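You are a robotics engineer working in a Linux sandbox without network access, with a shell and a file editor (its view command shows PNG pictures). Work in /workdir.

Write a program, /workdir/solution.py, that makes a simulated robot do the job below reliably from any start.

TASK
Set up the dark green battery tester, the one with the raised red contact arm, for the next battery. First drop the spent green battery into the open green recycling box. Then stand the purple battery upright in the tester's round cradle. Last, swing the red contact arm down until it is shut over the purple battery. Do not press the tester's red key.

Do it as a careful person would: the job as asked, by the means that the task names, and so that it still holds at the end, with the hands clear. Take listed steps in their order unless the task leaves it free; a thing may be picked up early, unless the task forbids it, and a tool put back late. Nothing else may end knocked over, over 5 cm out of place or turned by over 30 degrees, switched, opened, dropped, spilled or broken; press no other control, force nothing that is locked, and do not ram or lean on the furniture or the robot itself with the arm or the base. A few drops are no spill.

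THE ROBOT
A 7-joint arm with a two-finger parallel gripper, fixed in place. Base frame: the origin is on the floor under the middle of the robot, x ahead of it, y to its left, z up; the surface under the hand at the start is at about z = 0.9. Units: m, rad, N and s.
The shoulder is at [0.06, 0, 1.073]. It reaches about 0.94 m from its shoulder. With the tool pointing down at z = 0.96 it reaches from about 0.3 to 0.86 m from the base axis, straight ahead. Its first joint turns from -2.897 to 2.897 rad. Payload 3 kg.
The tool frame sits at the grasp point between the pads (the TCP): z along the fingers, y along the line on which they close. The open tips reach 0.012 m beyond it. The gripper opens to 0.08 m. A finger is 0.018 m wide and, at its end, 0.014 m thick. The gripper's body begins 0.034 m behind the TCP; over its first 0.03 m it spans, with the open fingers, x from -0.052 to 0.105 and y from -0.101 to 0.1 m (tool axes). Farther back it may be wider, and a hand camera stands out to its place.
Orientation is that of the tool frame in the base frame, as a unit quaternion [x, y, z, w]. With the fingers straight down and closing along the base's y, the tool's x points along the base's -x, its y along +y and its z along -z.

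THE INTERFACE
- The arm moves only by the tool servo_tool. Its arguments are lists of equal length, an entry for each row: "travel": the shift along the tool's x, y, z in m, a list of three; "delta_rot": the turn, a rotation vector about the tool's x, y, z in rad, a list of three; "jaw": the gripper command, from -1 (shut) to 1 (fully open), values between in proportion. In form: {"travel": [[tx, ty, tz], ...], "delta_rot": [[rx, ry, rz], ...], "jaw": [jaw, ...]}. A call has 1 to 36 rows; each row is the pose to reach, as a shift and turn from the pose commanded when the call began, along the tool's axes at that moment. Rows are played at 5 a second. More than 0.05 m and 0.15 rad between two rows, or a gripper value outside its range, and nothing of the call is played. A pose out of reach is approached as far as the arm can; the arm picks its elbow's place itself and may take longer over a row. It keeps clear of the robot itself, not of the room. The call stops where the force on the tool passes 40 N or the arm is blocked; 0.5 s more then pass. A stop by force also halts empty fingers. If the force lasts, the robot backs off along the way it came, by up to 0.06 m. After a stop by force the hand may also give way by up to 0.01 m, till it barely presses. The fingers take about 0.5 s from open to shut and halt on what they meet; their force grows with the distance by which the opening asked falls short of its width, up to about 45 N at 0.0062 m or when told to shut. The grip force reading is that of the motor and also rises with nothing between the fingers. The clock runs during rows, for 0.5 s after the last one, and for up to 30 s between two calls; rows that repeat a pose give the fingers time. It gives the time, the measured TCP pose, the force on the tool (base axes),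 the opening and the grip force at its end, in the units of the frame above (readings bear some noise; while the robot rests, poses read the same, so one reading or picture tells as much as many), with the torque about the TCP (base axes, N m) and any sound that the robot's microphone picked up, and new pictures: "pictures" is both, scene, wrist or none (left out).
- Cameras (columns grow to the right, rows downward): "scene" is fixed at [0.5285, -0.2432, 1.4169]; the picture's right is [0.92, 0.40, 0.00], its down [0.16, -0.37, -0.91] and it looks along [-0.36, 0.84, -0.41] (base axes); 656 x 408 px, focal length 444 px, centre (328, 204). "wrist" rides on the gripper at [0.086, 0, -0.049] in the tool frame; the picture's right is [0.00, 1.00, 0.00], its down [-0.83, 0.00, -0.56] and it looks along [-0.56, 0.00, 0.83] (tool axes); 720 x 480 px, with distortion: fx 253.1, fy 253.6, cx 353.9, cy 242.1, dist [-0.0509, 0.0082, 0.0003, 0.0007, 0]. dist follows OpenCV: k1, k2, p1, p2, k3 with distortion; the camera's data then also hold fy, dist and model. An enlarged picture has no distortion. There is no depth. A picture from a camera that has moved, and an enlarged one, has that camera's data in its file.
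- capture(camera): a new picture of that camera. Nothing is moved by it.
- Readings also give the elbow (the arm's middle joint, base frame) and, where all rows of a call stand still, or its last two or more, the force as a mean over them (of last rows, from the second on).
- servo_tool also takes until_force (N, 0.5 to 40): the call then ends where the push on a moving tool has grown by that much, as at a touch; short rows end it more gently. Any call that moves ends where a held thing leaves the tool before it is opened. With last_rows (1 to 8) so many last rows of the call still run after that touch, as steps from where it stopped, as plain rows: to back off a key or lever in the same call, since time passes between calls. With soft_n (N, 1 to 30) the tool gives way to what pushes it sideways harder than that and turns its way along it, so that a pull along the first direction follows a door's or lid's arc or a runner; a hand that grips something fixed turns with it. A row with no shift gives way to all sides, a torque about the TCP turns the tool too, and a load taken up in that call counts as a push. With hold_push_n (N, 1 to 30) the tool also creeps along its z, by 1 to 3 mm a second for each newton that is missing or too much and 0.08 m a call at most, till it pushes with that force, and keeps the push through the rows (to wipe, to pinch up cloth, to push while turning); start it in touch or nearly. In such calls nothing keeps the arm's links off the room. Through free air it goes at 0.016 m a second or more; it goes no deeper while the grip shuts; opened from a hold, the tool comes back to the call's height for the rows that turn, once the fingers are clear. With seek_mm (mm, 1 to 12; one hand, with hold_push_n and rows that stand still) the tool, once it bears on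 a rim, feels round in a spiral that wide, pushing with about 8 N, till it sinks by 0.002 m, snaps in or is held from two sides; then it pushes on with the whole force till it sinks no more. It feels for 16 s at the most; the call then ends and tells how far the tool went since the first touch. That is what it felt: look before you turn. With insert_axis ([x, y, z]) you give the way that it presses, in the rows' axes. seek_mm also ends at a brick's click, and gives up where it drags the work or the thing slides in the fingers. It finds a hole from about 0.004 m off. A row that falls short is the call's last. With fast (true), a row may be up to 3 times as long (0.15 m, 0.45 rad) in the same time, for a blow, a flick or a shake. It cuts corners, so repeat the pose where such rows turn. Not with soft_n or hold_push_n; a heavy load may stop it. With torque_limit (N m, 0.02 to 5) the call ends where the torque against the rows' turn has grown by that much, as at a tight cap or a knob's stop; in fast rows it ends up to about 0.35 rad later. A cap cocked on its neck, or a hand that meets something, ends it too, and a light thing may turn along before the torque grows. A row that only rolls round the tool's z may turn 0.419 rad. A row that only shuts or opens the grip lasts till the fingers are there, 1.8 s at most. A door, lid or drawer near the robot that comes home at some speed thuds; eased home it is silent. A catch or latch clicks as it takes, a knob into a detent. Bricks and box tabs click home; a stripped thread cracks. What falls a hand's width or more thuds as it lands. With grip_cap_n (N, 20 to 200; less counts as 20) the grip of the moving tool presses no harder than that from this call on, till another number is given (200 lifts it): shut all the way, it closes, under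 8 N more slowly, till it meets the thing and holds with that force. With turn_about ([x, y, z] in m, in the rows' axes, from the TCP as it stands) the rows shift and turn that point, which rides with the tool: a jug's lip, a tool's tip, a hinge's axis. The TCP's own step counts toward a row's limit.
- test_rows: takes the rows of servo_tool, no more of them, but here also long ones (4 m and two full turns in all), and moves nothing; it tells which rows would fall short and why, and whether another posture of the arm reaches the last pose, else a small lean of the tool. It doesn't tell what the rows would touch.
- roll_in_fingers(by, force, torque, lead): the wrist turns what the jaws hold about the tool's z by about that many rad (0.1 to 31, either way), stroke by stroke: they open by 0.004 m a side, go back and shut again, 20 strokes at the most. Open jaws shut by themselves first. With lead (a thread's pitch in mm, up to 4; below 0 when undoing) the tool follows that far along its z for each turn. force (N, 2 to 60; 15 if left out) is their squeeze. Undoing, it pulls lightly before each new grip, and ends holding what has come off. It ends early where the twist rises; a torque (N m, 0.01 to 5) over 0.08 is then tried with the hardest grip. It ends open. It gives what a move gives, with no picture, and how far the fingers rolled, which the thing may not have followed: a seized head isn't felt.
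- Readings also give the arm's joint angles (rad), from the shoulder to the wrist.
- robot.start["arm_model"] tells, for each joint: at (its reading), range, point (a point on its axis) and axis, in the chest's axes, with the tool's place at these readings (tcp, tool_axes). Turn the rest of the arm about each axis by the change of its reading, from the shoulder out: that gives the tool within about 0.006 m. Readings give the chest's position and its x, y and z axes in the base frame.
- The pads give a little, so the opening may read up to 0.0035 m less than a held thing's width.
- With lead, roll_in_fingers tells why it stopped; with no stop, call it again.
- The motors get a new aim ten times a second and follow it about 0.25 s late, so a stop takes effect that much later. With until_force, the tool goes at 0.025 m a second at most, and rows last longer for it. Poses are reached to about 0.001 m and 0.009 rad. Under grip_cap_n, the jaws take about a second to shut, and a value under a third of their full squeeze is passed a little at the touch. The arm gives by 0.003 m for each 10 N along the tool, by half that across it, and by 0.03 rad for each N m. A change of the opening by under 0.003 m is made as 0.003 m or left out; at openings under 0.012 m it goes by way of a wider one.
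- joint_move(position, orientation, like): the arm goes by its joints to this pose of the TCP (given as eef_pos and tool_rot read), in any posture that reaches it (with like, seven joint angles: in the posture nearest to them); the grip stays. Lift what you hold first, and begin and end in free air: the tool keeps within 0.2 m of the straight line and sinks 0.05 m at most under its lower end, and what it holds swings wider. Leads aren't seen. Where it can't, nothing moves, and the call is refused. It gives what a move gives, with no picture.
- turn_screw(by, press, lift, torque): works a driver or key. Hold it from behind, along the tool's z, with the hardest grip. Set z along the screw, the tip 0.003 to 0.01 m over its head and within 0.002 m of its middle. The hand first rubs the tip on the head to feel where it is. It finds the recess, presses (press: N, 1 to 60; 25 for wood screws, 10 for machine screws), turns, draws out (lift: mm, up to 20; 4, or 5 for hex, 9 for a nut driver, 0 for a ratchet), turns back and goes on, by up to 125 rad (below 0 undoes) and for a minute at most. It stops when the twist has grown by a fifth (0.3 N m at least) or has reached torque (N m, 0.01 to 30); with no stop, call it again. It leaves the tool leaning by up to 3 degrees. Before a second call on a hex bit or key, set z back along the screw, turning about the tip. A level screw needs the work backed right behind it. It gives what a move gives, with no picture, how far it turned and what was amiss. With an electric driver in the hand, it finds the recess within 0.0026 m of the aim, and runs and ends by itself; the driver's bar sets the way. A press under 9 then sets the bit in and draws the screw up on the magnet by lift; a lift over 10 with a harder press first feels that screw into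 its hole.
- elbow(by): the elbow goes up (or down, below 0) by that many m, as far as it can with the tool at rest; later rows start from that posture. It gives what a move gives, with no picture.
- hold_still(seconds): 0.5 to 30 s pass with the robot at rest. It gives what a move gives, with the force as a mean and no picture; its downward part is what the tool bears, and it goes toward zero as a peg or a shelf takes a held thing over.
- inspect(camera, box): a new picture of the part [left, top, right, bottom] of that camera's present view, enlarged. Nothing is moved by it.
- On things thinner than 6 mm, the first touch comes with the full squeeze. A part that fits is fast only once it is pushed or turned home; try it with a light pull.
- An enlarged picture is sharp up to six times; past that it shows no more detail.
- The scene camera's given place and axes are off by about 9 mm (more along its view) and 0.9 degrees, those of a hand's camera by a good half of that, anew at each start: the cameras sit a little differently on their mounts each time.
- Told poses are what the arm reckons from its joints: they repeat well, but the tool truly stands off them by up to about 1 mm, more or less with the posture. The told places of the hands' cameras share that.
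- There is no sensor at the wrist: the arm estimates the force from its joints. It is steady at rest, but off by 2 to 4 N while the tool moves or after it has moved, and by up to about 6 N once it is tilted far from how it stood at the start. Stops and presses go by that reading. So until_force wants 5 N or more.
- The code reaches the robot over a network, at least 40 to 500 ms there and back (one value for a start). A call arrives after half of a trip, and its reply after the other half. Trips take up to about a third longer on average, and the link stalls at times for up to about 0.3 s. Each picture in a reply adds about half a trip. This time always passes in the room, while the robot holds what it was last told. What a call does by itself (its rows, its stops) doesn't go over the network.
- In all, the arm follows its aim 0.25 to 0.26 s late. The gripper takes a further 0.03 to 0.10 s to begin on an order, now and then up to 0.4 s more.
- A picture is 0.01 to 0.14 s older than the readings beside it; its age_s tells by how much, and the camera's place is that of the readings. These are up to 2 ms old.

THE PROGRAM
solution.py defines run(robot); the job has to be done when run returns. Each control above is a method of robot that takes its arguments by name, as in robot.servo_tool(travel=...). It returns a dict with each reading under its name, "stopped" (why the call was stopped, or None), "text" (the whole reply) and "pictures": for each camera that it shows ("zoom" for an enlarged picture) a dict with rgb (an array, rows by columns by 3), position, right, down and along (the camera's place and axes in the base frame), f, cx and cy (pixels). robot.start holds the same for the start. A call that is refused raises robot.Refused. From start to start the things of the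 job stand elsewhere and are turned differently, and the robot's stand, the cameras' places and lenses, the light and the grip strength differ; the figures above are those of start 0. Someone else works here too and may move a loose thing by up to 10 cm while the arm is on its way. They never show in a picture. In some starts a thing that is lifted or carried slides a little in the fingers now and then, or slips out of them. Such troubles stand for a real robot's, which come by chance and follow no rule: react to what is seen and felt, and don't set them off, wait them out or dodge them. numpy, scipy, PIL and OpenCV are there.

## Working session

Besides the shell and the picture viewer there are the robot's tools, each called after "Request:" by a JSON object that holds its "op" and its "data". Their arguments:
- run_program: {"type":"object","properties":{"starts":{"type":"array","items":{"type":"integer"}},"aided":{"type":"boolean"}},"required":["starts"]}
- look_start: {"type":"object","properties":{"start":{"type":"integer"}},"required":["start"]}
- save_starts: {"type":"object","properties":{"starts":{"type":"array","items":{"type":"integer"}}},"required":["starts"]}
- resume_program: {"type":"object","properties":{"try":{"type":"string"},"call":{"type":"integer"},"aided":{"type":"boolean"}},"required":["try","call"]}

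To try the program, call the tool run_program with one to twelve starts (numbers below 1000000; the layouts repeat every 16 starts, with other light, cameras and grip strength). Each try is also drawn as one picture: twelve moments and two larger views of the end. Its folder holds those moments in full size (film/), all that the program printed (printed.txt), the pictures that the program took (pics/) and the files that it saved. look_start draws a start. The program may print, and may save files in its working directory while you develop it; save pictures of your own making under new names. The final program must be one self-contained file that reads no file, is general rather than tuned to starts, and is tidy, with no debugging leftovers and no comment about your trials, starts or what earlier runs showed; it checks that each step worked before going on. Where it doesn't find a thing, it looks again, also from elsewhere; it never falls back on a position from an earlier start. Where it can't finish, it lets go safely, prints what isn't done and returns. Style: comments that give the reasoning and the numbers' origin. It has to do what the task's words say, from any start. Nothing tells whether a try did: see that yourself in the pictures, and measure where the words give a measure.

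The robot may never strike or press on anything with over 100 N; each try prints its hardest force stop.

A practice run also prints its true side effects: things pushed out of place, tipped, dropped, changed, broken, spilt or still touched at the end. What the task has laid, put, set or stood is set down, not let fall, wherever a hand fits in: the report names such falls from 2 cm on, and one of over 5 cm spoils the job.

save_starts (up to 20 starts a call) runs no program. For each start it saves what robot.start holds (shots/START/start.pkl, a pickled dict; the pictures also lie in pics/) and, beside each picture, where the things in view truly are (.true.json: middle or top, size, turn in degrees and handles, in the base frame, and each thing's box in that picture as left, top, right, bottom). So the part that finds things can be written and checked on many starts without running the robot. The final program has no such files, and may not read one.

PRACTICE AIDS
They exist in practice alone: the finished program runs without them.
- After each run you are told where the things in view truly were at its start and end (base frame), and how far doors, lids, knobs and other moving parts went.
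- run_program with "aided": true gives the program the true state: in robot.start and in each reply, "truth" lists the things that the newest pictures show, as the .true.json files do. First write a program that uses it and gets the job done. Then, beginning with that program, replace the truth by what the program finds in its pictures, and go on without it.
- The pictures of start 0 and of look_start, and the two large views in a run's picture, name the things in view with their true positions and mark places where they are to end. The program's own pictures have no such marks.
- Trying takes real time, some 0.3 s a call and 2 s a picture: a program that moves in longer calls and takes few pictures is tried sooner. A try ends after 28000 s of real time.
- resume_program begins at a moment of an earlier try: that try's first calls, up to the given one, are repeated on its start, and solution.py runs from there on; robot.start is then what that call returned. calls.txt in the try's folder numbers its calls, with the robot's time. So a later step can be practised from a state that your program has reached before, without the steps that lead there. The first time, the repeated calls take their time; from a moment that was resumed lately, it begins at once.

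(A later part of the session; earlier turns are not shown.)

```bash
cd /workdir && cat src/00_head.py src/10_camera.py src/20_tester.py
```

```text
"""Change the battery in the dark green tester."""

import cv2
import numpy as np
from scipy import ndimage
from scipy.optimize import least_squares
from scipy.spatial.transform import Rotation

COLOURS = {
    "red": (342, 373, 0.45, 30),
    "dark green": (115, 205, 0.18, 6),
    "box green": (78, 122, 0.40, 6),
    "label green": (116, 150, 0.56, 30),
    "purple": (245, 305, 0.32, 20),
    "yellow": (32, 60, 0.74, 35),
}
UP = np.array([0.0, 0.0, 1.0])


# ---------------------------------------------------------------- cameras and colours

def spin(angle):
    """Rotation about the vertical."""
    c, s = np.cos(angle), np.sin(angle)
    return np.array([[c, -s, 0.0], [s, c, 0.0], [0.0, 0.0, 1.0]])


def unit(vectors):
    return vectors / (np.linalg.norm(vectors, axis=-1, keepdims=True) + 1e-12)


def wrapped(angle):
    return (angle + np.pi) % (2 * np.pi) - np.pi


def grid(*axes):
    """All combinations of the given coordinates, one to a row."""
    return np.stack(np.meshgrid(*axes, indexing="ij"), -1).reshape(-1, len(axes)).astype(float)


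class Picture:
    """One picture, with its colour masks and edge channels worked out on demand."""

    def __init__(self, data):
        self.data = data
        self.rgb = cv2.GaussianBlur(data["rgb"].astype(np.float32), (0, 0), 0.7)
        self.layers = {}

    def layer(self, name):
        if name not in self.layers:
            self.layers[name] = self.work_out(name).astype(np.float32)
        return self.layers[name]

    def work_out(self, name):
        red, green, blue = np.moveaxis(self.rgb, -1, 0)
        if name == "brightness":
            return self.rgb.mean(-1)
        if name == "purple edge":
            return blue + np.minimum(red, blue) - 2 * green
        if name == "yellow edge":
            return green - 2 * blue
        hue, saturation, value = np.moveaxis(cv2.cvtColor(self.rgb, cv2.COLOR_RGB2HSV), -1, 0)
        if name == "grey":
            return (saturation < 0.4) & (value > 22)
        low, high, least_saturation, least_value = COLOURS[name]
        return ((hue - low) % 360 <= high - low) & (saturation >= least_saturation) & (value >= least_value)

    def read(self, name, pixels):
        """The layer at these pixels; NaN outside the picture."""
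        layer = self.layer(name)
        x, y = np.nan_to_num(np.moveaxis(pixels, -1, 0), nan=-9.0)
        return ndimage.map_coordinates(layer, [y, x], order=1, cval=np.nan)

    def blobs(self, name, least_area):
        """The pixels (column, row) of each patch of a colour, largest first."""
        labels, count = ndimage.label(self.layer(name))
        sizes = np.bincount(labels.ravel())[1:]
        order = [k for k in np.argsort(-sizes)[:40] if sizes[k] >= least_area]
        return [np.argwhere(labels == k + 1)[:, ::-1].astype(float) for k in order]


class View:
    """A picture with its camera placed in a frame (x, y, heading in the base frame).

    mount corrects the camera's told place: a shift and a turn in its own axes.
    """

    def __init__(self, picture, frame=(0.0, 0.0, 0.0), mount=np.zeros(6)):
        data = picture.data
        self.picture = picture
        told = np.column_stack([data["right"], data["down"], data["along"]])
        back = spin(-frame[2])
        self.place = back @ (data["position"] + told @ mount[:3] - [frame[0], frame[1], 0.0])
        self.axes = back @ told @ Rotation.from_rotvec(mount[3:]).as_matrix()
        self.focal = np.array([data["f"], data.get("fy", data["f"])])
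        self.centre = np.array([data["cx"], data["cy"]])
        self.distortion = np.asarray(data.get("dist", np.zeros(5)), float)

    def project(self, points):
        local = (points - self.place) @ self.axes
        depth = np.where(local[..., 2] > 0.01, local[..., 2], np.nan)
        x, y = local[..., 0] / depth, local[..., 1] / depth
        k1, k2, p1, p2, k3 = self.distortion
        r2 = x * x + y * y
        radial = 1 + r2 * (k1 + r2 * (k2 + r2 * k3))
        bent = np.stack([x * radial + 2 * p1 * x * y + p2 * (r2 + 2 * x * x),
                         y * radial + p1 * (r2 + 2 * y * y) + 2 * p2 * x * y], -1)
        return self.centre + self.focal * bent

    def on_level(self, pixels, height):
        """Where the rays through these pixels meet the level plane at that height."""
        flat = (np.reshape(pixels, (-1, 1, 2)) - self.centre) / self.focal
        flat = cv2.undistortPoints(flat, np.eye(3), self.distortion)[:, 0]
        rays = np.column_stack([flat, np.ones(len(flat))]) @ self.axes.T
        fall = np.where(rays[:, 2] < -0.02, rays[:, 2], np.nan)
        return self.place + rays * ((height - self.place[2]) / fall)[:, None]

    def shows(self, name, points):
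        return self.picture.read(name, self.project(points))

    def share(self, name, points, unseen=0.5):
        """The share of the points (last but one axis) that show a colour."""
        return np.nan_to_num(self.shows(name, points), nan=unseen).mean(-1)


def placed(points, poses):
    """Model points put at each of the poses (x, y, heading)."""
    x, y, heading = np.atleast_2d(poses).T[:, :, None]
    c, s = np.cos(heading), np.sin(heading)
    return np.stack([x + c * points[:, 0] - s * points[:, 1],
                     y + s * points[:, 0] + c * points[:, 1],
                     0 * x + points[:, 2]], -1)


def climb(score, pose, steps, rounds=4):
    """Grid search round a pose, with the steps halved in each round."""
    offsets = grid(*[[0, -1, 1, -2, 2]] * len(pose)) * steps
    for k in range(rounds):
        poses = pose + offsets / 2 ** k
        scores = score(poses)
        # A flat top is common with colour masks: take its middle.
        pose = poses[scores >= scores.max() - 0.003].mean(0)
    return pose, float(score(pose[None])[0])


def find_edges(view, channel, points, tangents, inwards, reach):
    """Look across each model edge, up to reach (m), for the steepest rise of a channel.

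    Returns which points found an edge, the edges' pixels and their normals.
    """
    pixels = view.project(points)
    along = unit(view.project(points + 1e-4 * tangents) - pixels)
    normals = along[:, ::-1] * [1, -1]
    normals *= np.sign(np.sum(normals * (view.project(points + 1e-4 * inwards) - pixels), 1))[:, None]
    span = max(2.0, reach * view.focal[0] / np.median(np.linalg.norm(points - view.place, axis=1)))
    steps = np.arange(-np.ceil(span) - 1, np.ceil(span) + 1.1, 0.5)
    lines = pixels[:, None] + steps[:, None] * normals[:, None]
    profiles = np.mean([view.picture.read(channel, lines + k * along[:, None]) for k in (-1, 0, 1)], 0)
    slopes = np.nan_to_num(ndimage.gaussian_filter1d(profiles, 1.2, axis=1, order=1, mode="nearest"))
    best = 1 + np.argmax((slopes * (1 - 0.4 * (steps / steps[-1]) ** 2))[:, 1:-1], 1)
    before, peak, after = (slopes[np.arange(len(best)), best + k] for k in (-1, 0, 1))
    offsets = steps[best] + 0.25 * np.clip((before - after) / np.minimum(before - 2 * peak + after, -1e-6), -2, 2)
    found = (peak > max(0.5, 0.3 * np.percentile(peak, 75))) & (np.abs(offsets) < span)
    return found, (pixels + offsets[:, None] * normals)[found], normals[found]


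def misses(view, points, pixels, normals):
    """How far (px) the projected model points lie from the edges found for them."""
    return np.nan_to_num(np.sum((view.project(points) - pixels) * normals, 1), nan=30.0)


def solve(residuals, start, spread):
    """Robust least squares; residuals in pixels, spread is each unknown's prior uncertainty."""
    start, spread = np.asarray(start, float), np.asarray(spread, float)

    def with_prior(scaled):
        # The Cauchy loss is applied by hand so that the prior stays quadratic.
        r = residuals(start + scaled * spread)
        return np.concatenate([np.sign(r) * np.sqrt(np.log1p(r * r)), scaled])

    return start + spread * least_squares(with_prior, np.zeros(len(start)), max_nfev=40).x


# ---------------------------------------------------------------- finding the tester

COUNTER, DECK, KEY_TOP = 0.9, 0.935, 0.946
KEY = np.array([-0.028, -0.080])
PANEL = (0.0069, 0.0329, -0.110, -0.050)
PANEL_TOP = 0.9353
WINDOWS = [(0.0219, 0.0287, -0.1039, -0.0895), (0.0219, 0.0287, -0.0704, -0.0560)]
PIVOT = np.array([0.043, 0.0, 1.004])
RAISED = np.radians(105)
CRADLE_DEPTH = 0.013


def arm_point(angle, radius):
    """A point on the contact arm's middle line; angle 0 is level, over the cradle."""
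    return PIVOT + np.multiply.outer(radius, [-np.cos(angle), 0.0, np.sin(angle)])


def tester_score(view, poses):
    """How well the tester's colours fit at each pose (x, y, heading of its back), 0 to 1."""
    def share(name, points, unseen=0.5):
        return view.share(name, placed(points, poses), unseen)

    key = grid(KEY[0] + np.array([-0.008, 0.008]), KEY[1] + np.linspace(-0.012, 0.012, 4), [KEY_TOP])
    deck = np.vstack([grid([-0.048, -0.02, 0.0, 0.02, 0.048], [-0.04], [DECK]),
                      grid([-0.05, -0.002, 0.048], [-0.06, -0.085, -0.11], [DECK]),
                      grid([-0.07], [-0.11, -0.07, -0.03, 0.0, 0.025], [COUNTER + 0.004]),
                      grid([-0.05, -0.03], [0.028], [DECK])])
    around = np.vstack([grid([-0.09], np.linspace(-0.13, 0.05, 6), [COUNTER]),
                        grid([-0.07, -0.03, 0.01], [-0.148, 0.066], [COUNTER])])
    arm = arm_point(RAISED, np.linspace(0.015, 0.085, 8))
    panel = grid([0.012, 0.017], np.linspace(-0.106, -0.054, 5), [DECK])
    light = [np.nan_to_num(view.shows("brightness", placed(p, poses)), nan=40.0) for p in (panel, deck)]
    pale = (light[0] > 1.4 * np.median(light[1], axis=1, keepdims=True) + 3).mean(1)
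    return (2 * share("red", key, 0.0) + 3 * share("dark green", deck) + 2 * (1 - share("dark green", around))
            + 1.5 * share("red", arm) + 1.5 * pale) / 10


def spot_tester(view):
    """The best tester pose in a picture and its score; every key-sized red patch is tried."""
    best = (None, 0.0)
    headings = np.radians(np.arange(0, 360, 6))
    for blob in view.picture.blobs("red", 8):
        points = view.on_level(blob, KEY_TOP)[:, :2]
        key = points.mean(0)
        if not (np.linalg.norm(key) < 1.1 and 0.004 < points.std(0).max() < 0.04):
            continue
        poses = np.array([[*(key - spin(h)[:2, :2] @ KEY), h] for h in headings])
        scores = tester_score(view, poses)
        if scores.max() > 0.5:
            found = climb(lambda p: tester_score(view, p), poses[np.argmax(scores)], [0.005, 0.005, 0.05])
            best = max(best, found, key=lambda f: f[1])
    return best


def rectangle_edges(bounds, height, spacing, brighter_inside):
    """Points, tangents and directions towards the bright side on a level rectangle."""
    u0, u1, v0, v1 = bounds
    corners = np.array([[u0, v0, height], [u1, v0, height], [u1, v1, height], [u0, v1, height]])
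    rows = []
    for a, b in zip(corners, np.roll(corners, -1, 0)):
        tangent = unit(b - a)
        inward = np.cross(UP, tangent) * (1 if brighter_inside else -1)
        count = max(2, round(np.linalg.norm(b - a) / spacing))
        rows += [(point, tangent, inward) for point in np.linspace(a + 0.002 * tangent, b - 0.002 * tangent, count)]
    return np.array(rows)


def trace_panel(picture, frame, mount):
    """Edges of the tester's pale panel in a close picture, or None.

    The panel is printed flat, so its outline is the same from every side and in every light.
    """
    frame, score = climb(lambda p: tester_score(View(picture, mount=mount), p), frame, [0.005, 0.005, 0.02])
    if score < 0.7:
        return None
    outline = rectangle_edges(PANEL, PANEL_TOP, 0.003, True)
    windows = [rectangle_edges(window, PANEL_TOP, 0.003, False) for window in WINDOWS]
    rise = np.zeros(3)
    for reach in (0.006, 0.003, 0.002, 0.0012):
        # The small windows could be mistaken for the outline until the fit is close.
        points, tangents, inwards = np.concatenate([outline] + windows * (reach < 0.003)).transpose(1, 0, 2)
        found, pixels, normals = find_edges(View(picture, frame, mount), "brightness",
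                                            points + rise, tangents, inwards, reach)
        # The height is left free, as the camera's told place may be off along its view.
        fit = solve(lambda x: misses(View(picture, x[:3], mount), points[found] + x[3] * UP, pixels, normals),
                    [*frame, rise[2]], [0.01, 0.01, 0.1, 0.01])
        frame, rise = fit[:3], fit[3] * UP
    error = misses(View(picture, frame, mount), points[found] + rise, pixels, normals)
    if np.sum(np.abs(error) < 1.0) < 0.6 * len(points):
        return None
    return picture, points[found], pixels, normals


def calibrate(traces, frame):
    """The tester's pose and the hand camera's mount error that explain all traces together."""
    def residuals(frame, mount, traces):
        return np.concatenate([misses(View(picture, frame, mount), *edges) for picture, *edges in traces])

    # Priors: the mount is off by some 5 mm and half a degree (robot's data sheet).
    fit = solve(lambda x: residuals(x[:3], x[3:], traces), [*frame, 0, 0, 0, 0, 0, 0],
                [0.05, 0.05, 0.2] + [0.005] * 3 + [0.009] * 3)
    frame, mount = fit[:3], fit[3:]
    error = np.median(np.abs(residuals(frame, mount, traces)))
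    # The arm's own error (up to 1 mm) depends on its posture, so the last view, taken in
    # the posture of the work at the cradle, has the last word on the place.
    place = solve(lambda x: residuals([*x, frame[2]], mount, traces[-1:]), frame[:2], [0.002, 0.002])
    return np.array([*place, frame[2]]), mount, error
```

```bash
cd /workdir && cat src/30_things.py; cat devtail.py; cat sh.sh pics.py; cat t_route.py
```

```text
# ---------------------------------------------------------------- finding the other things

RADIUS, LENGTH = 0.0165, 0.060
LABEL_RADIUS = 0.0168
LABEL_TOP, LABEL_FOOT = 0.0252, -0.0280
LABELS = {"purple": [("purple", -0.007, LABEL_TOP), ("yellow", -0.018, LABEL_FOOT)],
          "green": [("label green", -0.004, LABEL_TOP), ("label green", -0.020, LABEL_FOOT)]}
BOX_HALF = np.array([0.065, 0.055, 0.065])
RIM = COUNTER + 2 * BOX_HALF[2]
PADDLE_HALF = np.array([0.010, 0.012, 0.005])
PADDLE_RADIUS = 0.080


def outline_score(view, colour, points, inwards, margins, counts=1.0):
    """The share of an outline that has the colour just inside it and not just outside."""
    hits = 0.0
    for margin in margins:
        inside = np.nan_to_num(view.shows(colour, points + margin * inwards), nan=0.3)
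        outside = np.nan_to_num(view.shows(colour, points - margin * inwards), nan=0.0)
        hits = hits + inside * (1 - outside) / len(margins)
    counts = counts * np.ones_like(hits)
    return np.sum(hits * counts, -1) / np.sum(counts, -1)


def block_score(view, colour, middles, axes, half, margins):
    """outline_score for the silhouettes of blocks (axes: one matrix of columns for each)."""
    eyes = np.einsum("nij,ni->nj", axes, view.place - middles)
    points, inwards, counts = [], [], []
    for along in range(3):
        a, b = (along + 1) % 3, (along + 2) % 3
        for sign_a, sign_b, part in grid([-1, 1], [-1, 1], np.linspace(-0.8, 0.8, 7)):
            corner = np.roll([0.0, sign_a, sign_b], along)
            points.append(np.roll([part, sign_a, sign_b], along) * half)
            inwards.append(-unit(corner))
            # An edge is on the silhouette where just one of its two faces is seen.
            counts.append((sign_a * eyes[:, a] > half[a]) != (sign_b * eyes[:, b] > half[b]))
    points, inwards = (np.einsum("nij,mj->nmi", axes, np.array(x)) for x in (points, inwards))
    return outline_score(view, colour, middles[:, None] + points, inwards, margins, np.array(counts).T + 1e-9)


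def box_score(view, poses):
    middles = np.column_stack([poses[:, :2], np.full(len(poses), COUNTER + BOX_HALF[2])])
    axes = np.array([spin(heading) for heading in poses[:, 2]])
    return block_score(view, "box green", middles, axes, BOX_HALF, (0.004, 0.009, 0.018))


def spot_box(view):
    """The recycling box's pose (u, v, heading) and its score."""
    best = (None, 0.0)
    for blob in view.picture.blobs("box green", 400)[:3]:
        middle = view.on_level(blob.mean(0), COUNTER + 1.3 * BOX_HALF[2])[0, :2]
        if not np.linalg.norm(middle - view.place[:2]) < 1.5:
            continue
        shifts = np.arange(-0.075, 0.076, 0.015)
        poses = grid(middle[0] + shifts, middle[1] + shifts, np.radians(np.arange(0, 180, 15)))
        for k in np.argsort(-box_score(view, poses))[:3]:
            found = climb(lambda p: box_score(view, p), poses[k], [0.005, 0.005, 0.09], 3)
            best = max(best, found, key=lambda f: f[1])
    return best


def in_box(points, box, margin=0.0):
    """Which points lie over the box's floor, at least a margin from its walls."""
    return np.all(np.abs((points[..., :2] - box[:2]) @ spin(box[2])[:2, :2]) < BOX_HALF[:2] - margin, -1)


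def box_inside(eye, box, spacing):
    """Points across the box, at the height of a battery in it, that an eye sees through the opening."""
    spots = grid(*[np.arange(-half, half, spacing) for half in BOX_HALF[:2]], [COUNTER + 0.04])
    points = placed(spots, box)[0]
    at_rim = points + (eye - points) * (RIM - points[:, 2:]) / (eye[2] - points[:, 2:])
    return points[in_box(points, box, 0.008) & in_box(at_rim, box, 0.008)]


def box_contents(view, box):
    """The area (m2) of bare metal or white print seen inside the box, whose walls are all green."""
    pixels = view.project(box_inside(view.place, box, 0.002))
    # The pale fingers fill the picture from 80 rows under its centre on.
    return np.nansum(view.picture.read("grey", pixels[pixels[:, 1] < view.centre[1] + 80])) * 0.002 ** 2


def arm_angle(view):
    """The contact arm's angle, from where its paddle shows, and the score of that fit."""
    angles = np.radians(np.arange(-5, 112, 0.5))
    middles = np.array([arm_point(angle, PADDLE_RADIUS) for angle in angles])
    axes = Rotation.from_rotvec(np.outer(angles, [0, 1, 0])).as_matrix()
    scores = block_score(view, "red", middles, axes, PADDLE_HALF, (0.001, 0.002, 0.004))
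    return angles[np.argmax(scores)], scores.max()


class Battery:
    """A battery's middle and its axis, which points to the plus pole."""

    def __init__(self, middle, axis=UP):
        self.middle, self.axis = np.array(middle, float), unit(np.array(axis, float))

    @property
    def heading(self):
        return np.arctan2(self.axis[1], self.axis[0])

    @property
    def tilt(self):
        return np.arccos(np.clip(self.axis[2], -1, 1))

    def near(self, other, distance):
        return np.linalg.norm(self.middle - other.middle) < distance and abs(self.axis @ other.axis) > 0.98


SEATED = Battery([0, 0, DECK + LENGTH / 2])


def band_outline(eye, middles, axes, inner, end):
    """The outline of a label's band on each battery: two straight sides and the arc at its end.

    Returns points, tangents and inward directions, each of shape (batteries, points, 3).
    """
    middles, axes = middles[:, None], axes[:, None]
    offset = eye - middles
    offset = offset - np.sum(offset * axes, -1, keepdims=True) * axes
    front, side = unit(offset), unit(np.cross(axes, offset))
    graze = np.arccos(np.minimum(LABEL_RADIUS / (np.linalg.norm(offset, axis=-1, keepdims=True) + 1e-9), 1.0))
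    heights = np.arange(inner, 0.93 * end, 0.002 * np.sign(end))
    ones, across = np.ones(len(heights)), np.linspace(-0.75, 0.75, 14)
    turn = np.concatenate([-ones, ones, across])[:, None] * graze
    height = np.concatenate([heights, heights, end + 0 * across])[:, None]
    outward = np.cos(turn) * front + np.sin(turn) * side
    return (middles + height * axes + LABEL_RADIUS * outward,
            np.where(height == end, np.cross(axes, outward), axes),
            np.where(height == end, -np.sign(end) * axes, -outward))


def battery_score(view, kind, middles, axes, weights=(0.65, 0.35)):
    """How well the two ends of the label show; weights are those of the top and the foot."""
    score = 0.0
    for weight, (colour, inner, end) in zip(weights, LABELS[kind]):
        points, _, inwards = band_outline(view.place, middles, axes, inner, end)
        score = score + weight * outline_score(view, colour, points, inwards, (0.002, 0.0045))
    return score


def seated_score(view, kind):
    """How well a battery's top end shows in the cradle, which hides its foot.

    It counts for nothing unless it fits clearly worse higher up, as if standing on the cradle's rim.
    """
    middles = SEATED.middle + np.outer([0, 0.007, CRADLE_DEPTH], UP)
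    scores = battery_score(view, kind, middles, np.tile(UP, (3, 1)), weights=(1, 0))
    return float(scores[0]) if scores[0] > scores[1:].max() + 0.15 else 0.0


def purple_in_cradle(view):
    """The share of purple on the near side of a seated battery; this also works under the shut arm."""
    towards = np.arctan2(view.place[1], view.place[0])
    turn, height = grid(towards + np.linspace(-1.1, 1.1, 15), np.linspace(-0.006, 0.012, 6)).T
    label = np.column_stack([LABEL_RADIUS * np.cos(turn), LABEL_RADIUS * np.sin(turn), height])
    return view.share("purple", SEATED.middle + label, 0.0)


def resting(poses, level, lying):
    """Middles and axes of batteries that stand at (u, v) or lie at (u, v, heading) on a level."""
    ones = np.ones(len(poses))
    if not lying:
        return np.column_stack([poses[:, :2], ones * (level + LENGTH / 2)]), np.outer(ones, UP)
    return (np.column_stack([poses[:, :2], ones * (level + RADIUS)]),
            np.column_stack([np.cos(poses[:, 2]), np.sin(poses[:, 2]), 0 * ones]))


def over_deck(point):
    return -0.06 < point[0] < 0.06 and -0.12 < point[1] < 0.04


def spot_battery(view, kind):
    """The best fitting battery of a colour, standing or lying on counter or tester, and its score."""
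    best = (None, 0.0)
    for blob in view.picture.blobs(LABELS[kind][0][0], 25)[:8]:
        for level, lying in [(level, lying) for level in (COUNTER, DECK) for lying in (False, True)]:
            middle = view.on_level(blob.mean(0), level + (RADIUS if lying else 0.036))[0]
            size = np.sqrt(len(blob)) * np.linalg.norm(middle - view.place) / view.focal[0]
            if not (np.linalg.norm(middle[:2]) < 0.8 and 0.008 < size < 0.06):
                continue

            def score(poses):
                return battery_score(view, kind, *resting(poses, level, lying))

            shifts = np.arange(-0.024, 0.025, 0.006)
            headings = [np.radians(np.arange(0, 360, 20))] * lying
            poses = grid(middle[0] + shifts, middle[1] + shifts, *headings)
            pose, fit = climb(score, poses[np.argmax(score(poses))], [0.002, 0.002] + [0.12] * lying, 3)
            if over_deck(pose) == (level == DECK) and fit > best[1]:
                best = Battery(*(x[0] for x in resting(pose[None], level, lying))), fit
    return best


def refine_purple(view, battery, shift, slide, tilt):
    """Fit the purple battery's label to the picture's edges; returns it with its score.

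    shift (across its axis), slide (along it) and tilt say how far it may be from the guess.
    """
    first = unit(np.cross(battery.axis, view.place - battery.middle))
    axes = np.column_stack([first, np.cross(battery.axis, first), battery.axis])

    def posed(x):
        return Battery(battery.middle + axes @ x[:3], axes @ [x[3], x[4], 1.0])

    def outlines(x):
        guess = posed(x)
        return [[part[0] for part in band_outline(view.place, guess.middle[None], guess.axis[None], inner, end)]
                for _, inner, end in LABELS["purple"]]

    def residuals(x):
        return np.concatenate([misses(view, outline[0][found], pixels, normals)
                               for outline, (found, pixels, normals) in zip(outlines(x), edges)])

    fit = np.zeros(5)
    for reach in (0.005, 0.003, 0.0015):
        edges = [find_edges(view, channel, *outline, reach)
                 for channel, outline in zip(("purple edge", "yellow edge"), outlines(fit))]
        fit = solve(residuals, np.zeros(5), [shift, shift, slide, tilt, tilt])
    result = posed(fit)
    return result, float(battery_score(view, "purple", result.middle[None], result.axis[None])[0])


# ================= development recorder (not part of the final program)
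import pickle as _pk, time as _time, traceback as _tb, sys as _sys
_L = []; _P = []; _J = [None]; _DEPTH = [0]
def _f(x):
    if isinstance(x, Battery): return 'B(%s ax %s)' % (_f(x.middle), _f(np.round(x.axis, 3)))
    if isinstance(x, np.ndarray): return '[' + ' '.join('%.4g' % round(float(v), 4) for v in x.ravel()[:10]) + ']'
    if isinstance(x, (float, np.floating)): return '%.4g' % round(float(x), 4)
    if isinstance(x, (tuple, list)): return '(' + ', '.join(_f(v) for v in x[:6]) + ')'
    if isinstance(x, (View, Picture, Job, Hand, dict)) or callable(x): return '.'
    return str(x)
def _log(*a): _L.append('  ' * _DEPTH[0] + ' '.join(x if isinstance(x, str) else _f(x) for x in a))
def _truth(T):
    h = _J[0].hand
    out = []
    for t in T or []:
        if t['name'] in ('battery', 'battery recycling box'): out.append('%s%s t%s' % (t['name'][-3:], _f(h.to_bench(np.array(t['centre']))), t.get('tilt')))
        if t['name'] == 'battery tester contact arm': out.append('arm %s' % t['now'])
        if t['name'] == 'battery test key' and abs(t['now']) > 0.0003: out.append('KEY %s' % t['now'])
        if t['name'] == 'battery cradle': out.append('cr%s' % _f(h.to_bench(np.array(t['top']))[:2]))
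    return '; '.join(out)
class _Proxy:
    def __init__(s, r): s._r = r; s.start = r.start; s.Refused = r.Refused; s.n = 0
    def __getattr__(s, name):
        def call(**kw):
            s.n += 1
            r = getattr(s._r, name)(**kw)
            h = _J[0].hand
            if name == 'test_rows':
                if 'would fall short' in r['text']: _log('#%d' % s.n, 'test', r['text'][18:120])
            elif name in ('capture', 'inspect'):
                pic = list(r['pictures'].values())[0]
                _P.append(dict(pic=pic, pose=h.pose, frame=h.frame.copy(), mount=h.mount.copy(), truth=r.get('truth'), n=s.n, cam=kw['camera'],
                               held=_J[0].held and (_J[0].held.middle, _J[0].held.axis), box=_J[0].room.box, tag='#%d' % s.n))
                _log('#%d' % s.n, 'PIC', str(len(_P) - 1), kw['camera'], _truth(r.get('truth')))
            else:
                old = h.state; h.state = r; p = h.pose; h.state = old
                heard = [l[:160] for l in r['text'].split('\n') if l.split(':')[0] not in ('clock','eef_pos','tool_rot','wrist_force','ft_torque','width','grip_force','joint angles','elbow','chest position','chest axes','mean force') and not l.startswith(('joints allow','stopped','truth'))]
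                _log('#%d' % s.n, name[:5], 'r%d' % len(kw.get('jaw', [])), 't', r['clock'], p, 'F', np.round(spin(-h.frame[2]) @ r['wrist_force'], 1), 'w', r['width'], 'g', r['grip_force'], 'q', np.round(r['joint angles'], 1), 
                     ('STOP ' + r['stopped'][:70]) if r['stopped'] else '', ' '.join(heard))
            r.pop('truth', None)
            return r
        return call
def _wrap(owner, name, nest):
    fn = owner[name] if isinstance(owner, dict) else getattr(owner, name)
    def w(*a, **k):
        if nest: _log('>' + name, *[x for x in a if _f(x) != '.']); _DEPTH[0] += 1
        t = _time.process_time()
        try: r = fn(*a, **k)
        finally: _DEPTH[0] -= nest
        if not nest or r is not None: _log('=' + name, r, '(%.1fs)' % (_time.process_time() - t))
        return r
    if isinstance(owner, dict): owner[name] = w
    else: setattr(owner, name, w)
for _n in ('spot_tester', 'spot_box', 'spot_battery', 'arm_angle', 'refine_purple', 'calibrate', 'box_contents', 'seated_score', 'purple_in_cradle'):
    if _n in globals(): _wrap(globals(), _n, 0)
for _n, _v in list(vars(Job).items()):
    if callable(_v) and _n not in ('__init__', 'look', 'over', 'upright_at', 'best_pose', 'holding', 'rests'): _wrap(Job, _n, 1)
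_init = Job.__init__
def _init2(s, r): _J[0] = s; _init(s, r)
Job.__init__ = _init2
_run = run
def run(robot):
    try: _run(_Proxy(robot))
    except Exception: _log(_tb.format_exc()); print(_tb.format_exc()[-600:])
    finally:
        open('log.txt', 'w').write('\n'.join(_L) + '\n'); _pk.dump(_P, open('log.pkl', 'wb'))
#!/bin/bash
# sh.sh run from-regex to-regex
sed -n "/$2/,/$3/p" runs/$1/log.txt | grep -v ">sight\|=sight\|=travel True\|>plan\|>gauge\|=gauge_held True\|>release" | sed 's/; cr\[[^]]*\]//; s/ ([0-9.]*s)$//; s/^ *//; s/ wrist//; s/ ax \[0 0 1\]//; s/; arm 105.0//; s/ servo//' | cut -c1-${4:-170}
import sys,pickle,cv2,numpy as np
# pics.py cols width run:idx,idx ...
cols,w=int(sys.argv[1]),int(sys.argv[2]); ims=[]
for a in sys.argv[3:]:
    run,idx=a.split(':'); L=pickle.load(open(f'runs/{run}/log.pkl','rb'))
    for k in idx.split(','):
        e=L[int(k)]; im=cv2.resize(e['pic']['rgb'][...,::-1],(w,w*2//3),interpolation=cv2.INTER_AREA)
        cv2.putText(im,f"{run[4:]}:{k}",(3,14),0,.45,(0,255,255)); ims.append(im)
while len(ims)%cols: ims.append(ims[0]*0)
cv2.imwrite('v/a.png',np.vstack([np.hstack(ims[k:k+cols]) for k in range(0,len(ims),cols)]))
import pickle,types,time
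from core import *
from t_start import true_frame
def mk(s):
    d=pickle.load(open(f'shots/{s}/start.pkl','rb'))
    h=Hand(types.SimpleNamespace(start=d)); h.frame=true_frame(s); return h,Room(h)
def show(r,a,b,op,load):
    t=time.time(); w=r.routes(np.array(a),np.array(b),op,load); t=time.time()-t
    print('%.1fs'%t,len(w),'ends',np.round(r.clearance([a,b],op,load),3))
    if w:
        P=path([np.array(a),*w[0]],.02,.15); print(np.round(w[0],2).tolist()); print(np.round(1000*r.clearance(P,op,load)).astype(int).tolist())
if __name__=='__main__':
    h,r=mk(0); r.box=np.array([.146,.005,1.6])
    ax=tool_axes(np.array([0,0,0,0,.4])); load=Battery(-.03*UP@ax,UP@ax)
    show(r,[0,0,1.02,0,.4],[0.1478,0.0022,1.104,-0.2618,0.25],.033,load)
    h,r=mk(8); r.box=np.array([.1444,.0246,1.698])
    show(r,[0.1708,0.0567,1.075,0.0028,0.2032],[-0.1999,-0.1821,0.9907,0,0.4],.062,None)
    h,r=mk(42); 
    start=h.pose; shifts = 0.06 * unit(grid([0, -1, 1], [0, -1, 1], [0], [0], [0]))
    gaps = [r.clearance(start + part * shifts, FULLY_OPEN) for part in (0.25, 0.5, 0.75, 1.0)]
    k=np.argmax(np.minimum(gaps, BERTH).sum(0)); print(shifts[k],np.round(np.array(gaps)[:,k],3))
    show(r,start+shifts[k],HOME,.08,None)
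    h,r=mk(1); r.box=np.array([.155,-.155,1.57])
    show(r,[0,0,1.02,0,.4],[0.155,-.155,1.104,0,0.25],.033,load)
    show(r,HOME,SURVEY[1],.08,None)
```

```bash
cd /workdir && ./sh.sh 016_start154 ">discard" "Not done" 200 | head -90
```

```text
>discard_green
>find green
#27 PIC 6 ery[-0.001 0.0001 0.965] t0; box[0.151 0.0037 0.965] t0; ery[-0.292 -0.2591 0.93] t0
=seated_score 0.5936
=find B([0 0 0.965])
>pick green B([0 0 0.965])
#28 r1 t 44.5 [-0.0211 0.0003 1.026 -0.0015 0.3987] F [-0.6 0.2 -0.7] w 0.0622 g 0 q [-0.9 -0.1 2.3 2.2 0.3 0.5 -0.4]  
=plan_grasp [0 0 0.975 -0 0.4]
>travel [-0.0214 0 1.026 -0 0.4]
#30 elbow r0 t 46.1 [-0.0211 0.0003 1.026 -0.0015 0.3987] F [-0.6 0.2 -0.7] w 0.0622 g 0.1 q [-0.9 -0.1 2.3 2.2 0.3 0.5 -0.4]  out of reach, approached as far as the arm can: row 1
#32 r1 t 47.3 [-0.0211 0.0003 1.026 -0.0015 0.3987] F [-0.6 0.2 -0.7] w 0.0622 g 0.1 q [-0.9 -0.1 2.3 2.2 0.3 0.5 -0.4]  
#33 PIC 7 ery[-0.001 0.0001 0.965] t0; box[0.151 0.0037 0.965] t0; ery[-0.292 -0.2591 0.93] t0
=seated_score 0.596
#34 r6 t 50.8 [0.0003 -0.0004 0.9744 -0.0015 0.3987] F [0.7 0.4 0.6] w 0.0622 g 0.1 q [-1 -0.3 2.4 2.2 0.6 0.4 -0.6]  
#35 r1 t 52.4 [0.0003 -0.0003 0.9745 -0.0015 0.3987] F [0.7 0.4 0.7] w 0.0329 g 35 q [-1 -0.3 2.4 2.2 0.6 0.4 -0.6]  
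#36 r5 t 54.2 [-0 0.0002 1.02 -0.0015 0.3987] F [-0.1 -0.1 -2.2] w 0.0329 g 34.9 q [-0.9 -0.2 2.3 2.1 0.4 0.5 -0.5]  
=pick True
>drop_into_box
>hover_over_box
>travel [0.1618 0.0015 1.104 -0.2618 0.25]
#38 elbow r0 t 55.6 [-0 0.0001 1.02 -0.0015 0.3987] F [-0.2 -0.1 -2.2] w 0.0329 g 35.2 q [-0.9 -0.2 2.3 2.1 0.4 0.5 -0.5]  out of reach, approached as far as the arm can: row 1
#40 r23 t 62.1 [0.0509 0.0542 1.154 -0.6479 0.3925] F [-0.9 1.1 -1.5] w 0.0329 g 34.9 q [-0.7 -0.3 2.1 1.7 0 0.9 0.6] STOP stopped in row 14: the arm was blocked; the commanded pose is now the  the fo
=travel False
=hover_over_box False
=drop_into_box False
>let_go
>put_down
>travel [-0.1697 -0.08 0.9795 0 0.3987]
#42 elbow r0 t 63.9 [0.051 0.054 1.153 -0.6479 0.3925] F [-1.4 0.7 -1.4] w 0.0329 g 35.1 q [-1 -0.2 2.5 1.7 -0.1 0.9 0.7]  out of reach, approached as far as the arm can: row 1 stops so far: 1
#44 r14 t 68.8 [-0.1694 -0.0794 0.9786 -0.0012 0.4001] F [-0.6 0.4 -0.1] w 0.0329 g 34.9 q [-1 0.3 2.1 2.7 -0.3 0.3 -0.3]  stops so far: 1
#45 r7 t 71 [-0.1691 -0.0799 0.952 -0.0012 0.4001] F [-0.3 0.6 -2.5] w 0.0329 g 34.6 q [-0.8 0.2 1.9 2.7 -0.2 0.2 -0.3]  stops so far: 1
#46 r1 t 72.1 [-0.1692 -0.08 0.9521 -0.0012 0.4001] F [-0.5 0.5 -1.1] w 0.0622 g 0 q [-0.8 0.2 1.9 2.7 -0.2 0.2 -0.3]  stops so far: 1
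#47 r4 t 73.7 [-0.1904 -0.0798 1.002 -0.0012 0.4001] F [0.2 0 -2.1] w 0.0622 g 0 q [-1.2 0.4 2.2 2.7 -0.4 0.4 -0.2]  stops so far: 1
>find green
#48 PIC 8 ery[-0.1697 -0.0796 0.93] t0; box[0.151 0.0037 0.965] t0; ery[-0.292 -0.2591 0.93] t0
=seated_score 0
=spot_battery (B([-0.1695 -0.0813 0.93]), 0.4607)
=find B([-0.1695 -0.0813 0.93])
>pick green B([-0.1695 -0.0813 0.93])
#49 r1 t 75.3 [-0.1902 -0.0798 1.002 -0.0012 0.4001] F [0.3 -0.2 -2.3] w 0.0622 g 0.1 q [-1.2 0.4 2.2 2.7 -0.4 0.4 -0.2]  stops so far: 1
=plan_grasp [-0.1695 -0.0813 0.94 -0 0.4]
>travel [-0.1909 -0.0813 0.9907 -0 0.4]
#51 elbow r0 t 77 [-0.1903 -0.08 1.002 -0.0012 0.4001] F [0.7 -1 -1.6] w 0.0622 g 0.1 q [-1.3 0.4 2.4 2.7 -0.2 0.4 -0.3]  out of reach, approached as far as the arm can: row 1 stops so far: 1
#53 r1 t 78.3 [-0.1903 -0.0815 0.9906 -0.0012 0.4001] F [0.4 1.5 -0.3] w 0.0622 g 0 q [-1.2 0.3 2.3 2.7 -0.2 0.3 -0.3]  stops so far: 1
#54 PIC 9 ery[-0.1697 -0.0796 0.93] t0; box[0.151 0.0037 0.965] t0; ery[-0.292 -0.2591 0.93] t0
=seated_score 0
=spot_battery (B([-0.1468 -0.0889 0.9165] ax [0.129 0.992 0]), 0.5644)
=plan_grasp [-0.1468 -0.0889 0.9195 1.441 0.25]
>travel [-0.1486 -0.1024 0.9728 1.441 0.25]
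#56 elbow r0 t 80.5 [-0.1909 -0.0813 0.9906 -0.0012 0.4001] F [-0.4 -0.3 0.4] w 0.0622 g 0 q [-1.5 0.3 2.6 2.7 0.1 0.3 -0.5]  out of reach, approached as far as the arm can: row 1 stops so far: 1
#58 r14 t 85.2 [-0.1478 -0.1022 0.9723 1.448 0.249] F [-0.9 -0.9 0.8] w 0.0622 g 0 q [-1 -0.1 2.1 2.2 0.4 1 -2.2]  stops so far: 1
#59 PIC 10 ery[-0.1697 -0.0796 0.93] t0; box[0.151 0.0037 0.965] t0; ery[-0.292 -0.2591 0.93] t0
=seated_score 0
=spot_battery (B([-0.1565 -0.0521 0.9165] ax [-0.905 -0.425 0]), 0.3489)
=pick False
>let_go
#60 r1 t 86.8 [-0.148 -0.1024 0.9723 1.444 0.2471] F [-1.3 -1.4 1.4] w 0.0622 g 0 q [-1 -0.1 2.1 2.2 0.4 1 -2.2]  stops so far: 1
#61 r4 t 88.3 [-0.15 -0.1152 1.026 1.445 0.2433] F [-0.4 -0 -0.4] w 0.0622 g 0 q [-1 0 2 2.2 0.3 1.1 -2.1]  stops so far: 1
>find green
#62 PIC 11 ery[-0.1697 -0.0796 0.93] t0; box[0.151 0.0037 0.965] t0; ery[-0.292 -0.2591 0.93] t0
=seated_score 0
=spot_battery (B([-0.1662 -0.0483 0.9165] ax [0.447 -0.894 0]), 0.1593)
>travel [-0.1518 -0.1296 1.124 1.445 0.2433]
#63 elbow r0 t 89.9 [-0.15 -0.1151 1.026 1.445 0.2433] F [-0.5 -0.1 -0.3] w 0.0622 g 0.1 q [-1 0 2 2.2 0.3 1.1 -2.1]  out of reach, approached as far as the arm can: row 1 stops so far: 1
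#65 r3 t 92.2 [-0.1519 -0.1289 1.124 1.445 0.2413] F [1.3 -0.3 -0.7] w 0.0622 g 0.2 q [-1 0.2 2.1 2 0.1 1.3 -1.9]  stops so far: 1
#66 PIC 12 ery[-0.1697 -0.0796 0.93] t0; box[0.151 0.0037 0.965] t0; ery[-0.292 -0.2591 0.93] t0
=spot_box ([0.1624 0.0003 0.0675], 0.7906)
=seated_score 0
=spot_battery (None, 0)
>travel [-0.18 0 1.12 -0.9 0.2]
#67 elbow r0 t 94.1 [-0.1527 -0.1293 1.124 1.445 0.2433] F [-0.4 -1 0.8] w 0.0622 g 0.1 q [-1 0.2 2.1 2 0.1 1.3 -1.9]  out of reach, approached as far as the arm can: row 1 stops so far: 1
#69 r22 t 100.1 [-0.1804 0.0002 1.12 -0.8993 0.2008] F [-0.6 0.3 1.4] w 0.0622 g 0.2 q [-1 0.5 2.5 2.4 -0.5 1.1 1.1]  stops so far: 1
#70 PIC 13 ery[-0.1697 -0.0796 0.93] t0; box[0.151 0.0037 0.965] t0; ery[-0.292 -0.2591 0.93] t0
=spot_box ([0.1528 0.0034 1.53], 0.9207)
=seated_score 0
=spot_battery (B([-0.2271 -0.5419 0.9165] ax [0.939 0.345 0]), 0.3644)
>travel [-0.2 -0.33 1.12 1.2 0.2]
#71 elbow r0 t 102.4 [-0.1804 0.0002 1.12 -0.8974 0.2008] F [-1.1 -0.7 -0.3] w 0.0622 g 0.1 q [-1.1 0.5 2.6 2.4 -0.4 1.1 1]  out of reach, approached as far as the arm can: row 1 stops so far: 1
#73 r20 t 108.1 [-0.2002 -0.3305 1.119 1.203 0.2053] F [1.6 -0.6 0.3] w 0.0622 g 0 q [-0.4 0.9 1.6 1.7 -0.7 1.5 -1.5]  stops so far: 1
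#74 PIC 14 ery[-0.1697 -0.0796 0.93] t0; box[0.151 0.0037 0.965] t0; ery[-0.292 -0.2591 0.93] t0
=spot_box ([0.1623 0.0015 2.024], 0.437)
=seated_score 0
=spot_battery (None, 0)
>travel [-0.2 -0.15 1.17 0 0]
#75 elbow r0 t 110.9 [-0.1998 -0.3299 1.12 1.199 0.204] F [-0.6 -0 0.3] w 0.0622 g 0 q [-0.2 0.3 1 1.7 -0.1 1.4 -1.9]  out of reach, approached as far as the arm can: row 1 stops so far: 1
#77 r12 t 114.9 [-0.2003 -0.1504 1.169 -0.0016 0.0057] F [-0.7 -0 1.5] w 0.0622 g 0.1 q [-0.1 -0.5 1 2.1 0.4 1.4 -0.9]  stops so far: 1
#78 PIC 15 ery[-0.1697 -0.0796 0.93] t0; box[0.151 0.0037 0.965] t0; ery[-0.292 -0.2591 0.93] t0
=spot_box ([0.1449 0.0003 3.045], 0.5292)
=seated_score 0
=spot_battery (B([-0.2337 -0.5357 0.9165] ax [-0.848 -0.53 0]), 0.3961)
```

```bash
cd /workdir && ./sh.sh 016_start154 ">find_tester" ">discard" 220 | head -60; grep -n "blocked" runs/016_start154/log.txt | cut -c1-600; ls runs/016_start154; sed -n 36,44p runs/016_start154/calls.txt | cut -c1-400
```

```text
>find_tester
>glimpse_tester
=spot_tester ([0.1318 0.5974 1.719], 0.7514)
=spot_tester ([0.1538 0.6303 1.56], 0.9519)
=glimpse_tester [0.1538 0.6303 1.56]
>edge_away
#1 r1 t 0.9 [-0.195 0.3062 1.316 4.721 -0] F [0 0 0] w 0.0799 g 0.1 q [0.7 0.9 2.1 1.6 -0.8 2 -3.6]  
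>travel [-0.15 -0.08 1.22 0 0]
#2 elbow r0 t 2 [-0.195 0.3062 1.316 4.721 -0] F [0 0 -0.1] w 0.0799 g 0.1 q [0.7 0.9 2.1 1.6 -0.8 2 -3.6]  out of reach, approached as far as the arm can: row 1
#4 r36 t 13.8 [-0.2293 0.1023 1.172 1.79 -0.0561] F [-1.1 -1.2 0.6] w 0.0799 g 0.1 q [-0.2 1 2.3 2.2 -0.8 1.7 -1]  
#5 r17 t 17.9 [-0.15 -0.0794 1.22 0.0019 0.0028] F [-0.3 -1.8 0.7] w 0.0799 g 0.1 q [-0.4 0.6 2 1.8 -0.6 1.6 0.1]  
#6 PIC 0 ery[-0.0123 -0.0063 0.965] t0; box[0.1397 -0.0017 0.965] t0; ery[-0.3016 -0.2673 0.93] t0
=spot_tester ([0.1639 0.6109 1.556], 0.9032)
>travel [-0.15 -0.08 1.22 0 0]
#7 elbow r0 t 20.2 [-0.1298 -0.0701 1.219 0.0089 0.0057] F [0.1 0.9 0.5] w 0.0799 g 0 q [-1 0.3 2.3 1.9 -0.2 1.4 -0.2]  out of reach, approached as far as the arm can: row 1
#9 r1 t 21.4 [-0.1501 -0.0806 1.22 -0.001 -0.0014] F [-0.1 -0.6 1.2] w 0.0799 g 0.1 q [-1 0.3 2.3 1.9 -0.2 1.5 -0.2]  
#10 PIC 1 ery[0.0071 0.004 0.965] t0; box[0.159 0.0092 0.965] t0; ery[-0.2811 -0.2583 0.93] t0
=spot_box ([0.1499 0.0019 1.616], 0.7852)
=calibrate ([0.1632 0.61 1.571], [0 0.0014 -0.002 -0.0002 -0 0], 0.1519)
=spot_battery (B([-0.2834 -0.2552 0.93]), 0.4246)
>travel [-0.05 -0.09 1.13 0.7 0]
#11 elbow r0 t 23.7 [-0.1501 -0.079 1.22 -0.0141 -0.0014] F [-0.9 -0.8 0] w 0.0799 g 0.1 q [-1.3 0.2 2.6 1.9 -0.1 1.4 -0.3]  out of reach, approached as far as the arm can: row 1
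#13 r7 t 26.7 [-0.0497 -0.0896 1.129 0.708 -0.0043] F [1.6 1 -0.4] w 0.0799 g 0 q [-1.2 -0.1 2.4 1.8 0.1 1.3 -1.1]  
#14 PIC 2 ery[0.008 0.0032 0.965] t0; box[0.16 0.0062 0.965] t0; ery[-0.284 -0.2549 0.93] t0
=spot_box ([0.1643 -0.0103 0.27], 0.5706)
=calibrate ([0.1587 0.6166 1.571], [0.0033 0.0048 -0.0028 -0.0042 0.0031 0.0015], 0.1539)
=spot_battery (None, 0)
>travel [-0.05 0 1.13 -0.7 0]
#15 elbow r0 t 28.5 [-0.0565 -0.094 1.13 0.7035 -0.0035] F [1.6 1 -0.5] w 0.0799 g 0 q [-1.2 -0.1 2.4 1.8 0.1 1.3 -1.1]  out of reach, approached as far as the arm can: row 1
#17 r13 t 32.7 [-0.0493 0 1.13 -0.7034 0.0018] F [-0.2 -0.2 0.2] w 0.0799 g 0 q [-1 -0.1 2.4 1.9 0.1 1.2 0.5]  
#18 PIC 3 ery[0.0014 -0.0013 0.965] t0; box[0.1534 0.0017 0.965] t0; ery[-0.2906 -0.2593 0.93] t0
=spot_box ([0.1601 0.0026 1.524], 0.7789)
=calibrate ([0.16 0.6186 1.57], [-0.0006 0.0033 -0.0028 -0.0112 0.0086 0.0014], 0.1464)
=spot_battery (B([-0.2864 -0.2531 0.93]), 0.6029)
>travel [-0.07 -0.03 1.08 0 0.35]
#19 elbow r0 t 34.9 [-0.0514 0.0011 1.13 -0.7011 -0] F [-0.2 -0.2 0.2] w 0.0799 g 0 q [-1 -0.1 2.4 1.9 0.1 1.2 0.5]  out of reach, approached as far as the arm can: row 1
#21 r8 t 38.1 [-0.0705 -0.0298 1.08 0.0026 0.3512] F [1.7 -0.1 1] w 0.0799 g 0.2 q [-1 0.2 2.3 2.3 -0.1 0.6 -0.2]  
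#22 PIC 4 ery[-0.0006 0 0.965] t0; box[0.1514 0.0031 0.965] t0; ery[-0.2924 -0.2581 0.93] t0
=spot_box ([0.1573 0.0027 1.533], 0.8613)
=calibrate ([0.1602 0.6187 1.568], [-0.0002 0.0035 -0.0037 -0.0106 0.0072 0.0027], 0.1565)
=spot_battery (None, 0)
>travel [-0.0214 0 1.026 0 0.4]
#23 elbow r0 t 40.1 [-0.0695 -0.0302 1.08 0.0006 0.3496] F [1 0 0.5] w 0.0799 g 0.1 q [-1 0.2 2.3 2.3 -0.1 0.6 -0.2]  out of reach, approached as far as the arm can: row 1
#25 r3 t 42.4 [-0.0208 -0.0003 1.026 -0.0028 0.4001] F [-0.3 0.4 -0.8] w 0.0799 g 0 q [-0.9 -0.1 2.3 2.2 0.3 0.5 -0.4]  
#26 PIC 5 ery[-0.0007 0.0002 0.965] t0; box[0.1512 0.0036 0.965] t0; ery[-0.2921 -0.2585 0.93] t0
=calibrate ([0.1601 0.619 1.567], [-0.0004 0.0043 -0.0051 -0.0086 0.0081 0.0044], 0.184)
=spot_battery (None, 0)
>discard_green
81:        #40 servo r23 t 62.1 [0.0509 0.0542 1.154 -0.6479 0.3925] F [-0.9 1.1 -1.5] w 0.0329 g 34.9 q [-0.7 -0.3 2.1 1.7 0 0.9 0.6] STOP stopped in row 14: the arm was blocked; the commanded pose is now the  the forearm leant on something, up to 12 N stops so far: 1
calls.txt
film
film.png
log.pkl
log.txt
pics
printed.txt
solution.py
36 54.2 s servo_tool
37 54.5 s test_rows
38 55.6 s elbow
39 58.6 s test_rows
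40 62.1 s servo_tool
41 62.4 s test_rows
42 63.9 s elbow
43 65.2 s test_rows
44 68.8 s servo_tool
```

```bash
cd /workdir && python3 -c "
import pickle
d=pickle.load(open('shots/154/start.pkl','rb'))
print(d['text'][:1500]); 
import pprint; pprint.pprint(d['arm_model'])
"; ls runs/016_start154/film
```

```text
clock: 0.0
eef_pos: [-0.1544, 0.4385, 1.316]
tool_rot: [0.001, 1.0, 0.0, 0.0]
wrist_force: [0.0, 0.0, 0.0]
ft_torque: [0.0, 0.0, 0.0]
width: 0.0799
grip_force: 0.1
joint angles: [0.688, 0.867, 2.135, 1.562, -0.785, 1.997, -3.643]
elbow: [0.1799, 0.1889, 1.3111]
chest position: [-0.0001, 0.0001, 1.0729]
chest axes: [[1.0, 0.0, 0.0], [0.0, 1.0, 0.0], [0.0, 0.0, 1.0]]
{'at': [0.68696, 0.86725, 2.13524, 1.5619, -0.78575, 1.99753, -3.64233],
 'axis': [[0.0, 0.0, 1.0],
          [-0.6342, 0.7732, 0.0],
          [0.5896, 0.4836, 0.6469],
          [-0.0834, -0.7602, 0.6443],
          [-0.7981, 0.4381, 0.4136],
          [-0.481, -0.8767, 0.0004],
          [0.0001, -0.0005, -1.0]],
 'point': [[0.06, 0.0, 0.0],
           [0.06, 0.0, 0.0],
           [0.2463, 0.1528, 0.2044],
           [0.18, 0.1886, 0.2381],
           [-0.0772, 0.3964, 0.45],
           [-0.0772, 0.3964, 0.45],
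           [-0.1544, 0.4387, 0.343]],
 'range': [[-2.86234, 2.86234],
           [-1.72788, 1.72788],
           [-2.86234, 2.86234],
           [0.10472, 3.03687],
           [-2.86234, 2.86234],
           [-0.57596, 3.12414],
           [-3.64774, 2.07694]],
 'slides': [False, False, False, False, False, False, False],
 'tcp': [-0.1544, 0.4386, 0.243],
 'tool_axes': [[-1.0, 0.001, -0.0001],
               [0.001, 1.0, -0.0005],
               [0.0001, -0.0005, -1.0]]}
00_0s.png
01_20s.png
02_38s.png
03_51s.png
04_71s.png
05_91s.png
06_115s.png
07_137s.png
08_163s.png
09_182s.png
10_216s.png
11_241s.png
```

```bash
cd /workdir && python3 pics.py 3 600 016_start154:8,9,10,11 016_start4:9,10,11,12,13 && python3 -c "
import pickle,numpy as np
for s in range(16):
    d=pickle.load(open(f'shots/{s}/start.pkl','rb')); print(s,np.round(d['joint angles'],2),np.round(d['eef_pos'],2))
"
```

```text
0 [ 1.29 -0.28  0.03  1.88  0.01  1.53  1.32] [0.17 0.45 1.26]
1 [ 0.96 -0.27  0.04  1.83  0.01  1.58  1.  ] [0.31 0.4  1.28]
2 [ 1.24 -0.33  0.19  1.97  0.06  1.5   1.42] [0.1  0.45 1.24]
3 [ 0.52 -0.38  0.04  2.    0.02  1.52  0.56] [0.42 0.24 1.25]
4 [ 1.03 -0.18  0.04  1.7   0.01  1.63  1.08] [0.29 0.43 1.3 ]
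5 [ 0.32 -0.5   0.1   1.88  0.05  1.76  0.42] [0.39 0.17 1.34]
6 [ 0.66 -0.56  0.09  1.95  0.05  1.75  0.76] [0.3  0.26 1.33]
7 [ 0.74 -0.4   0.75  1.82  0.27  1.62  1.46] [0.   0.46 1.28]
8 [ 0.73 -0.35  0.06  1.76  0.02  1.74  0.79] [0.35 0.31 1.34]
9 [ 0.53 -0.44  0.08  1.99  0.04  1.59  0.61] [0.39 0.25 1.28]
10 [ 1.24 -0.45  0.02  2.06  0.01  1.53  1.26] [0.18 0.39 1.25]
11 [ 1.22 -0.11  0.02  1.47  0.    1.78  1.24] [0.22 0.47 1.35]
12 [ 0.91 -0.49  0.65  1.98  0.29  1.56  1.49] [-0.02  0.43  1.25]
13 [ 0.81 -0.31  0.73  1.86  0.21  1.52  1.51] [0.01 0.49 1.25]
14 [ 1.05 -0.28  0.05  1.66  0.02  1.77  1.11] [0.25 0.4  1.35]
15 [ 0.97 -0.4   0.05  1.86  0.02  1.68  1.02] [0.27 0.36 1.31]
```

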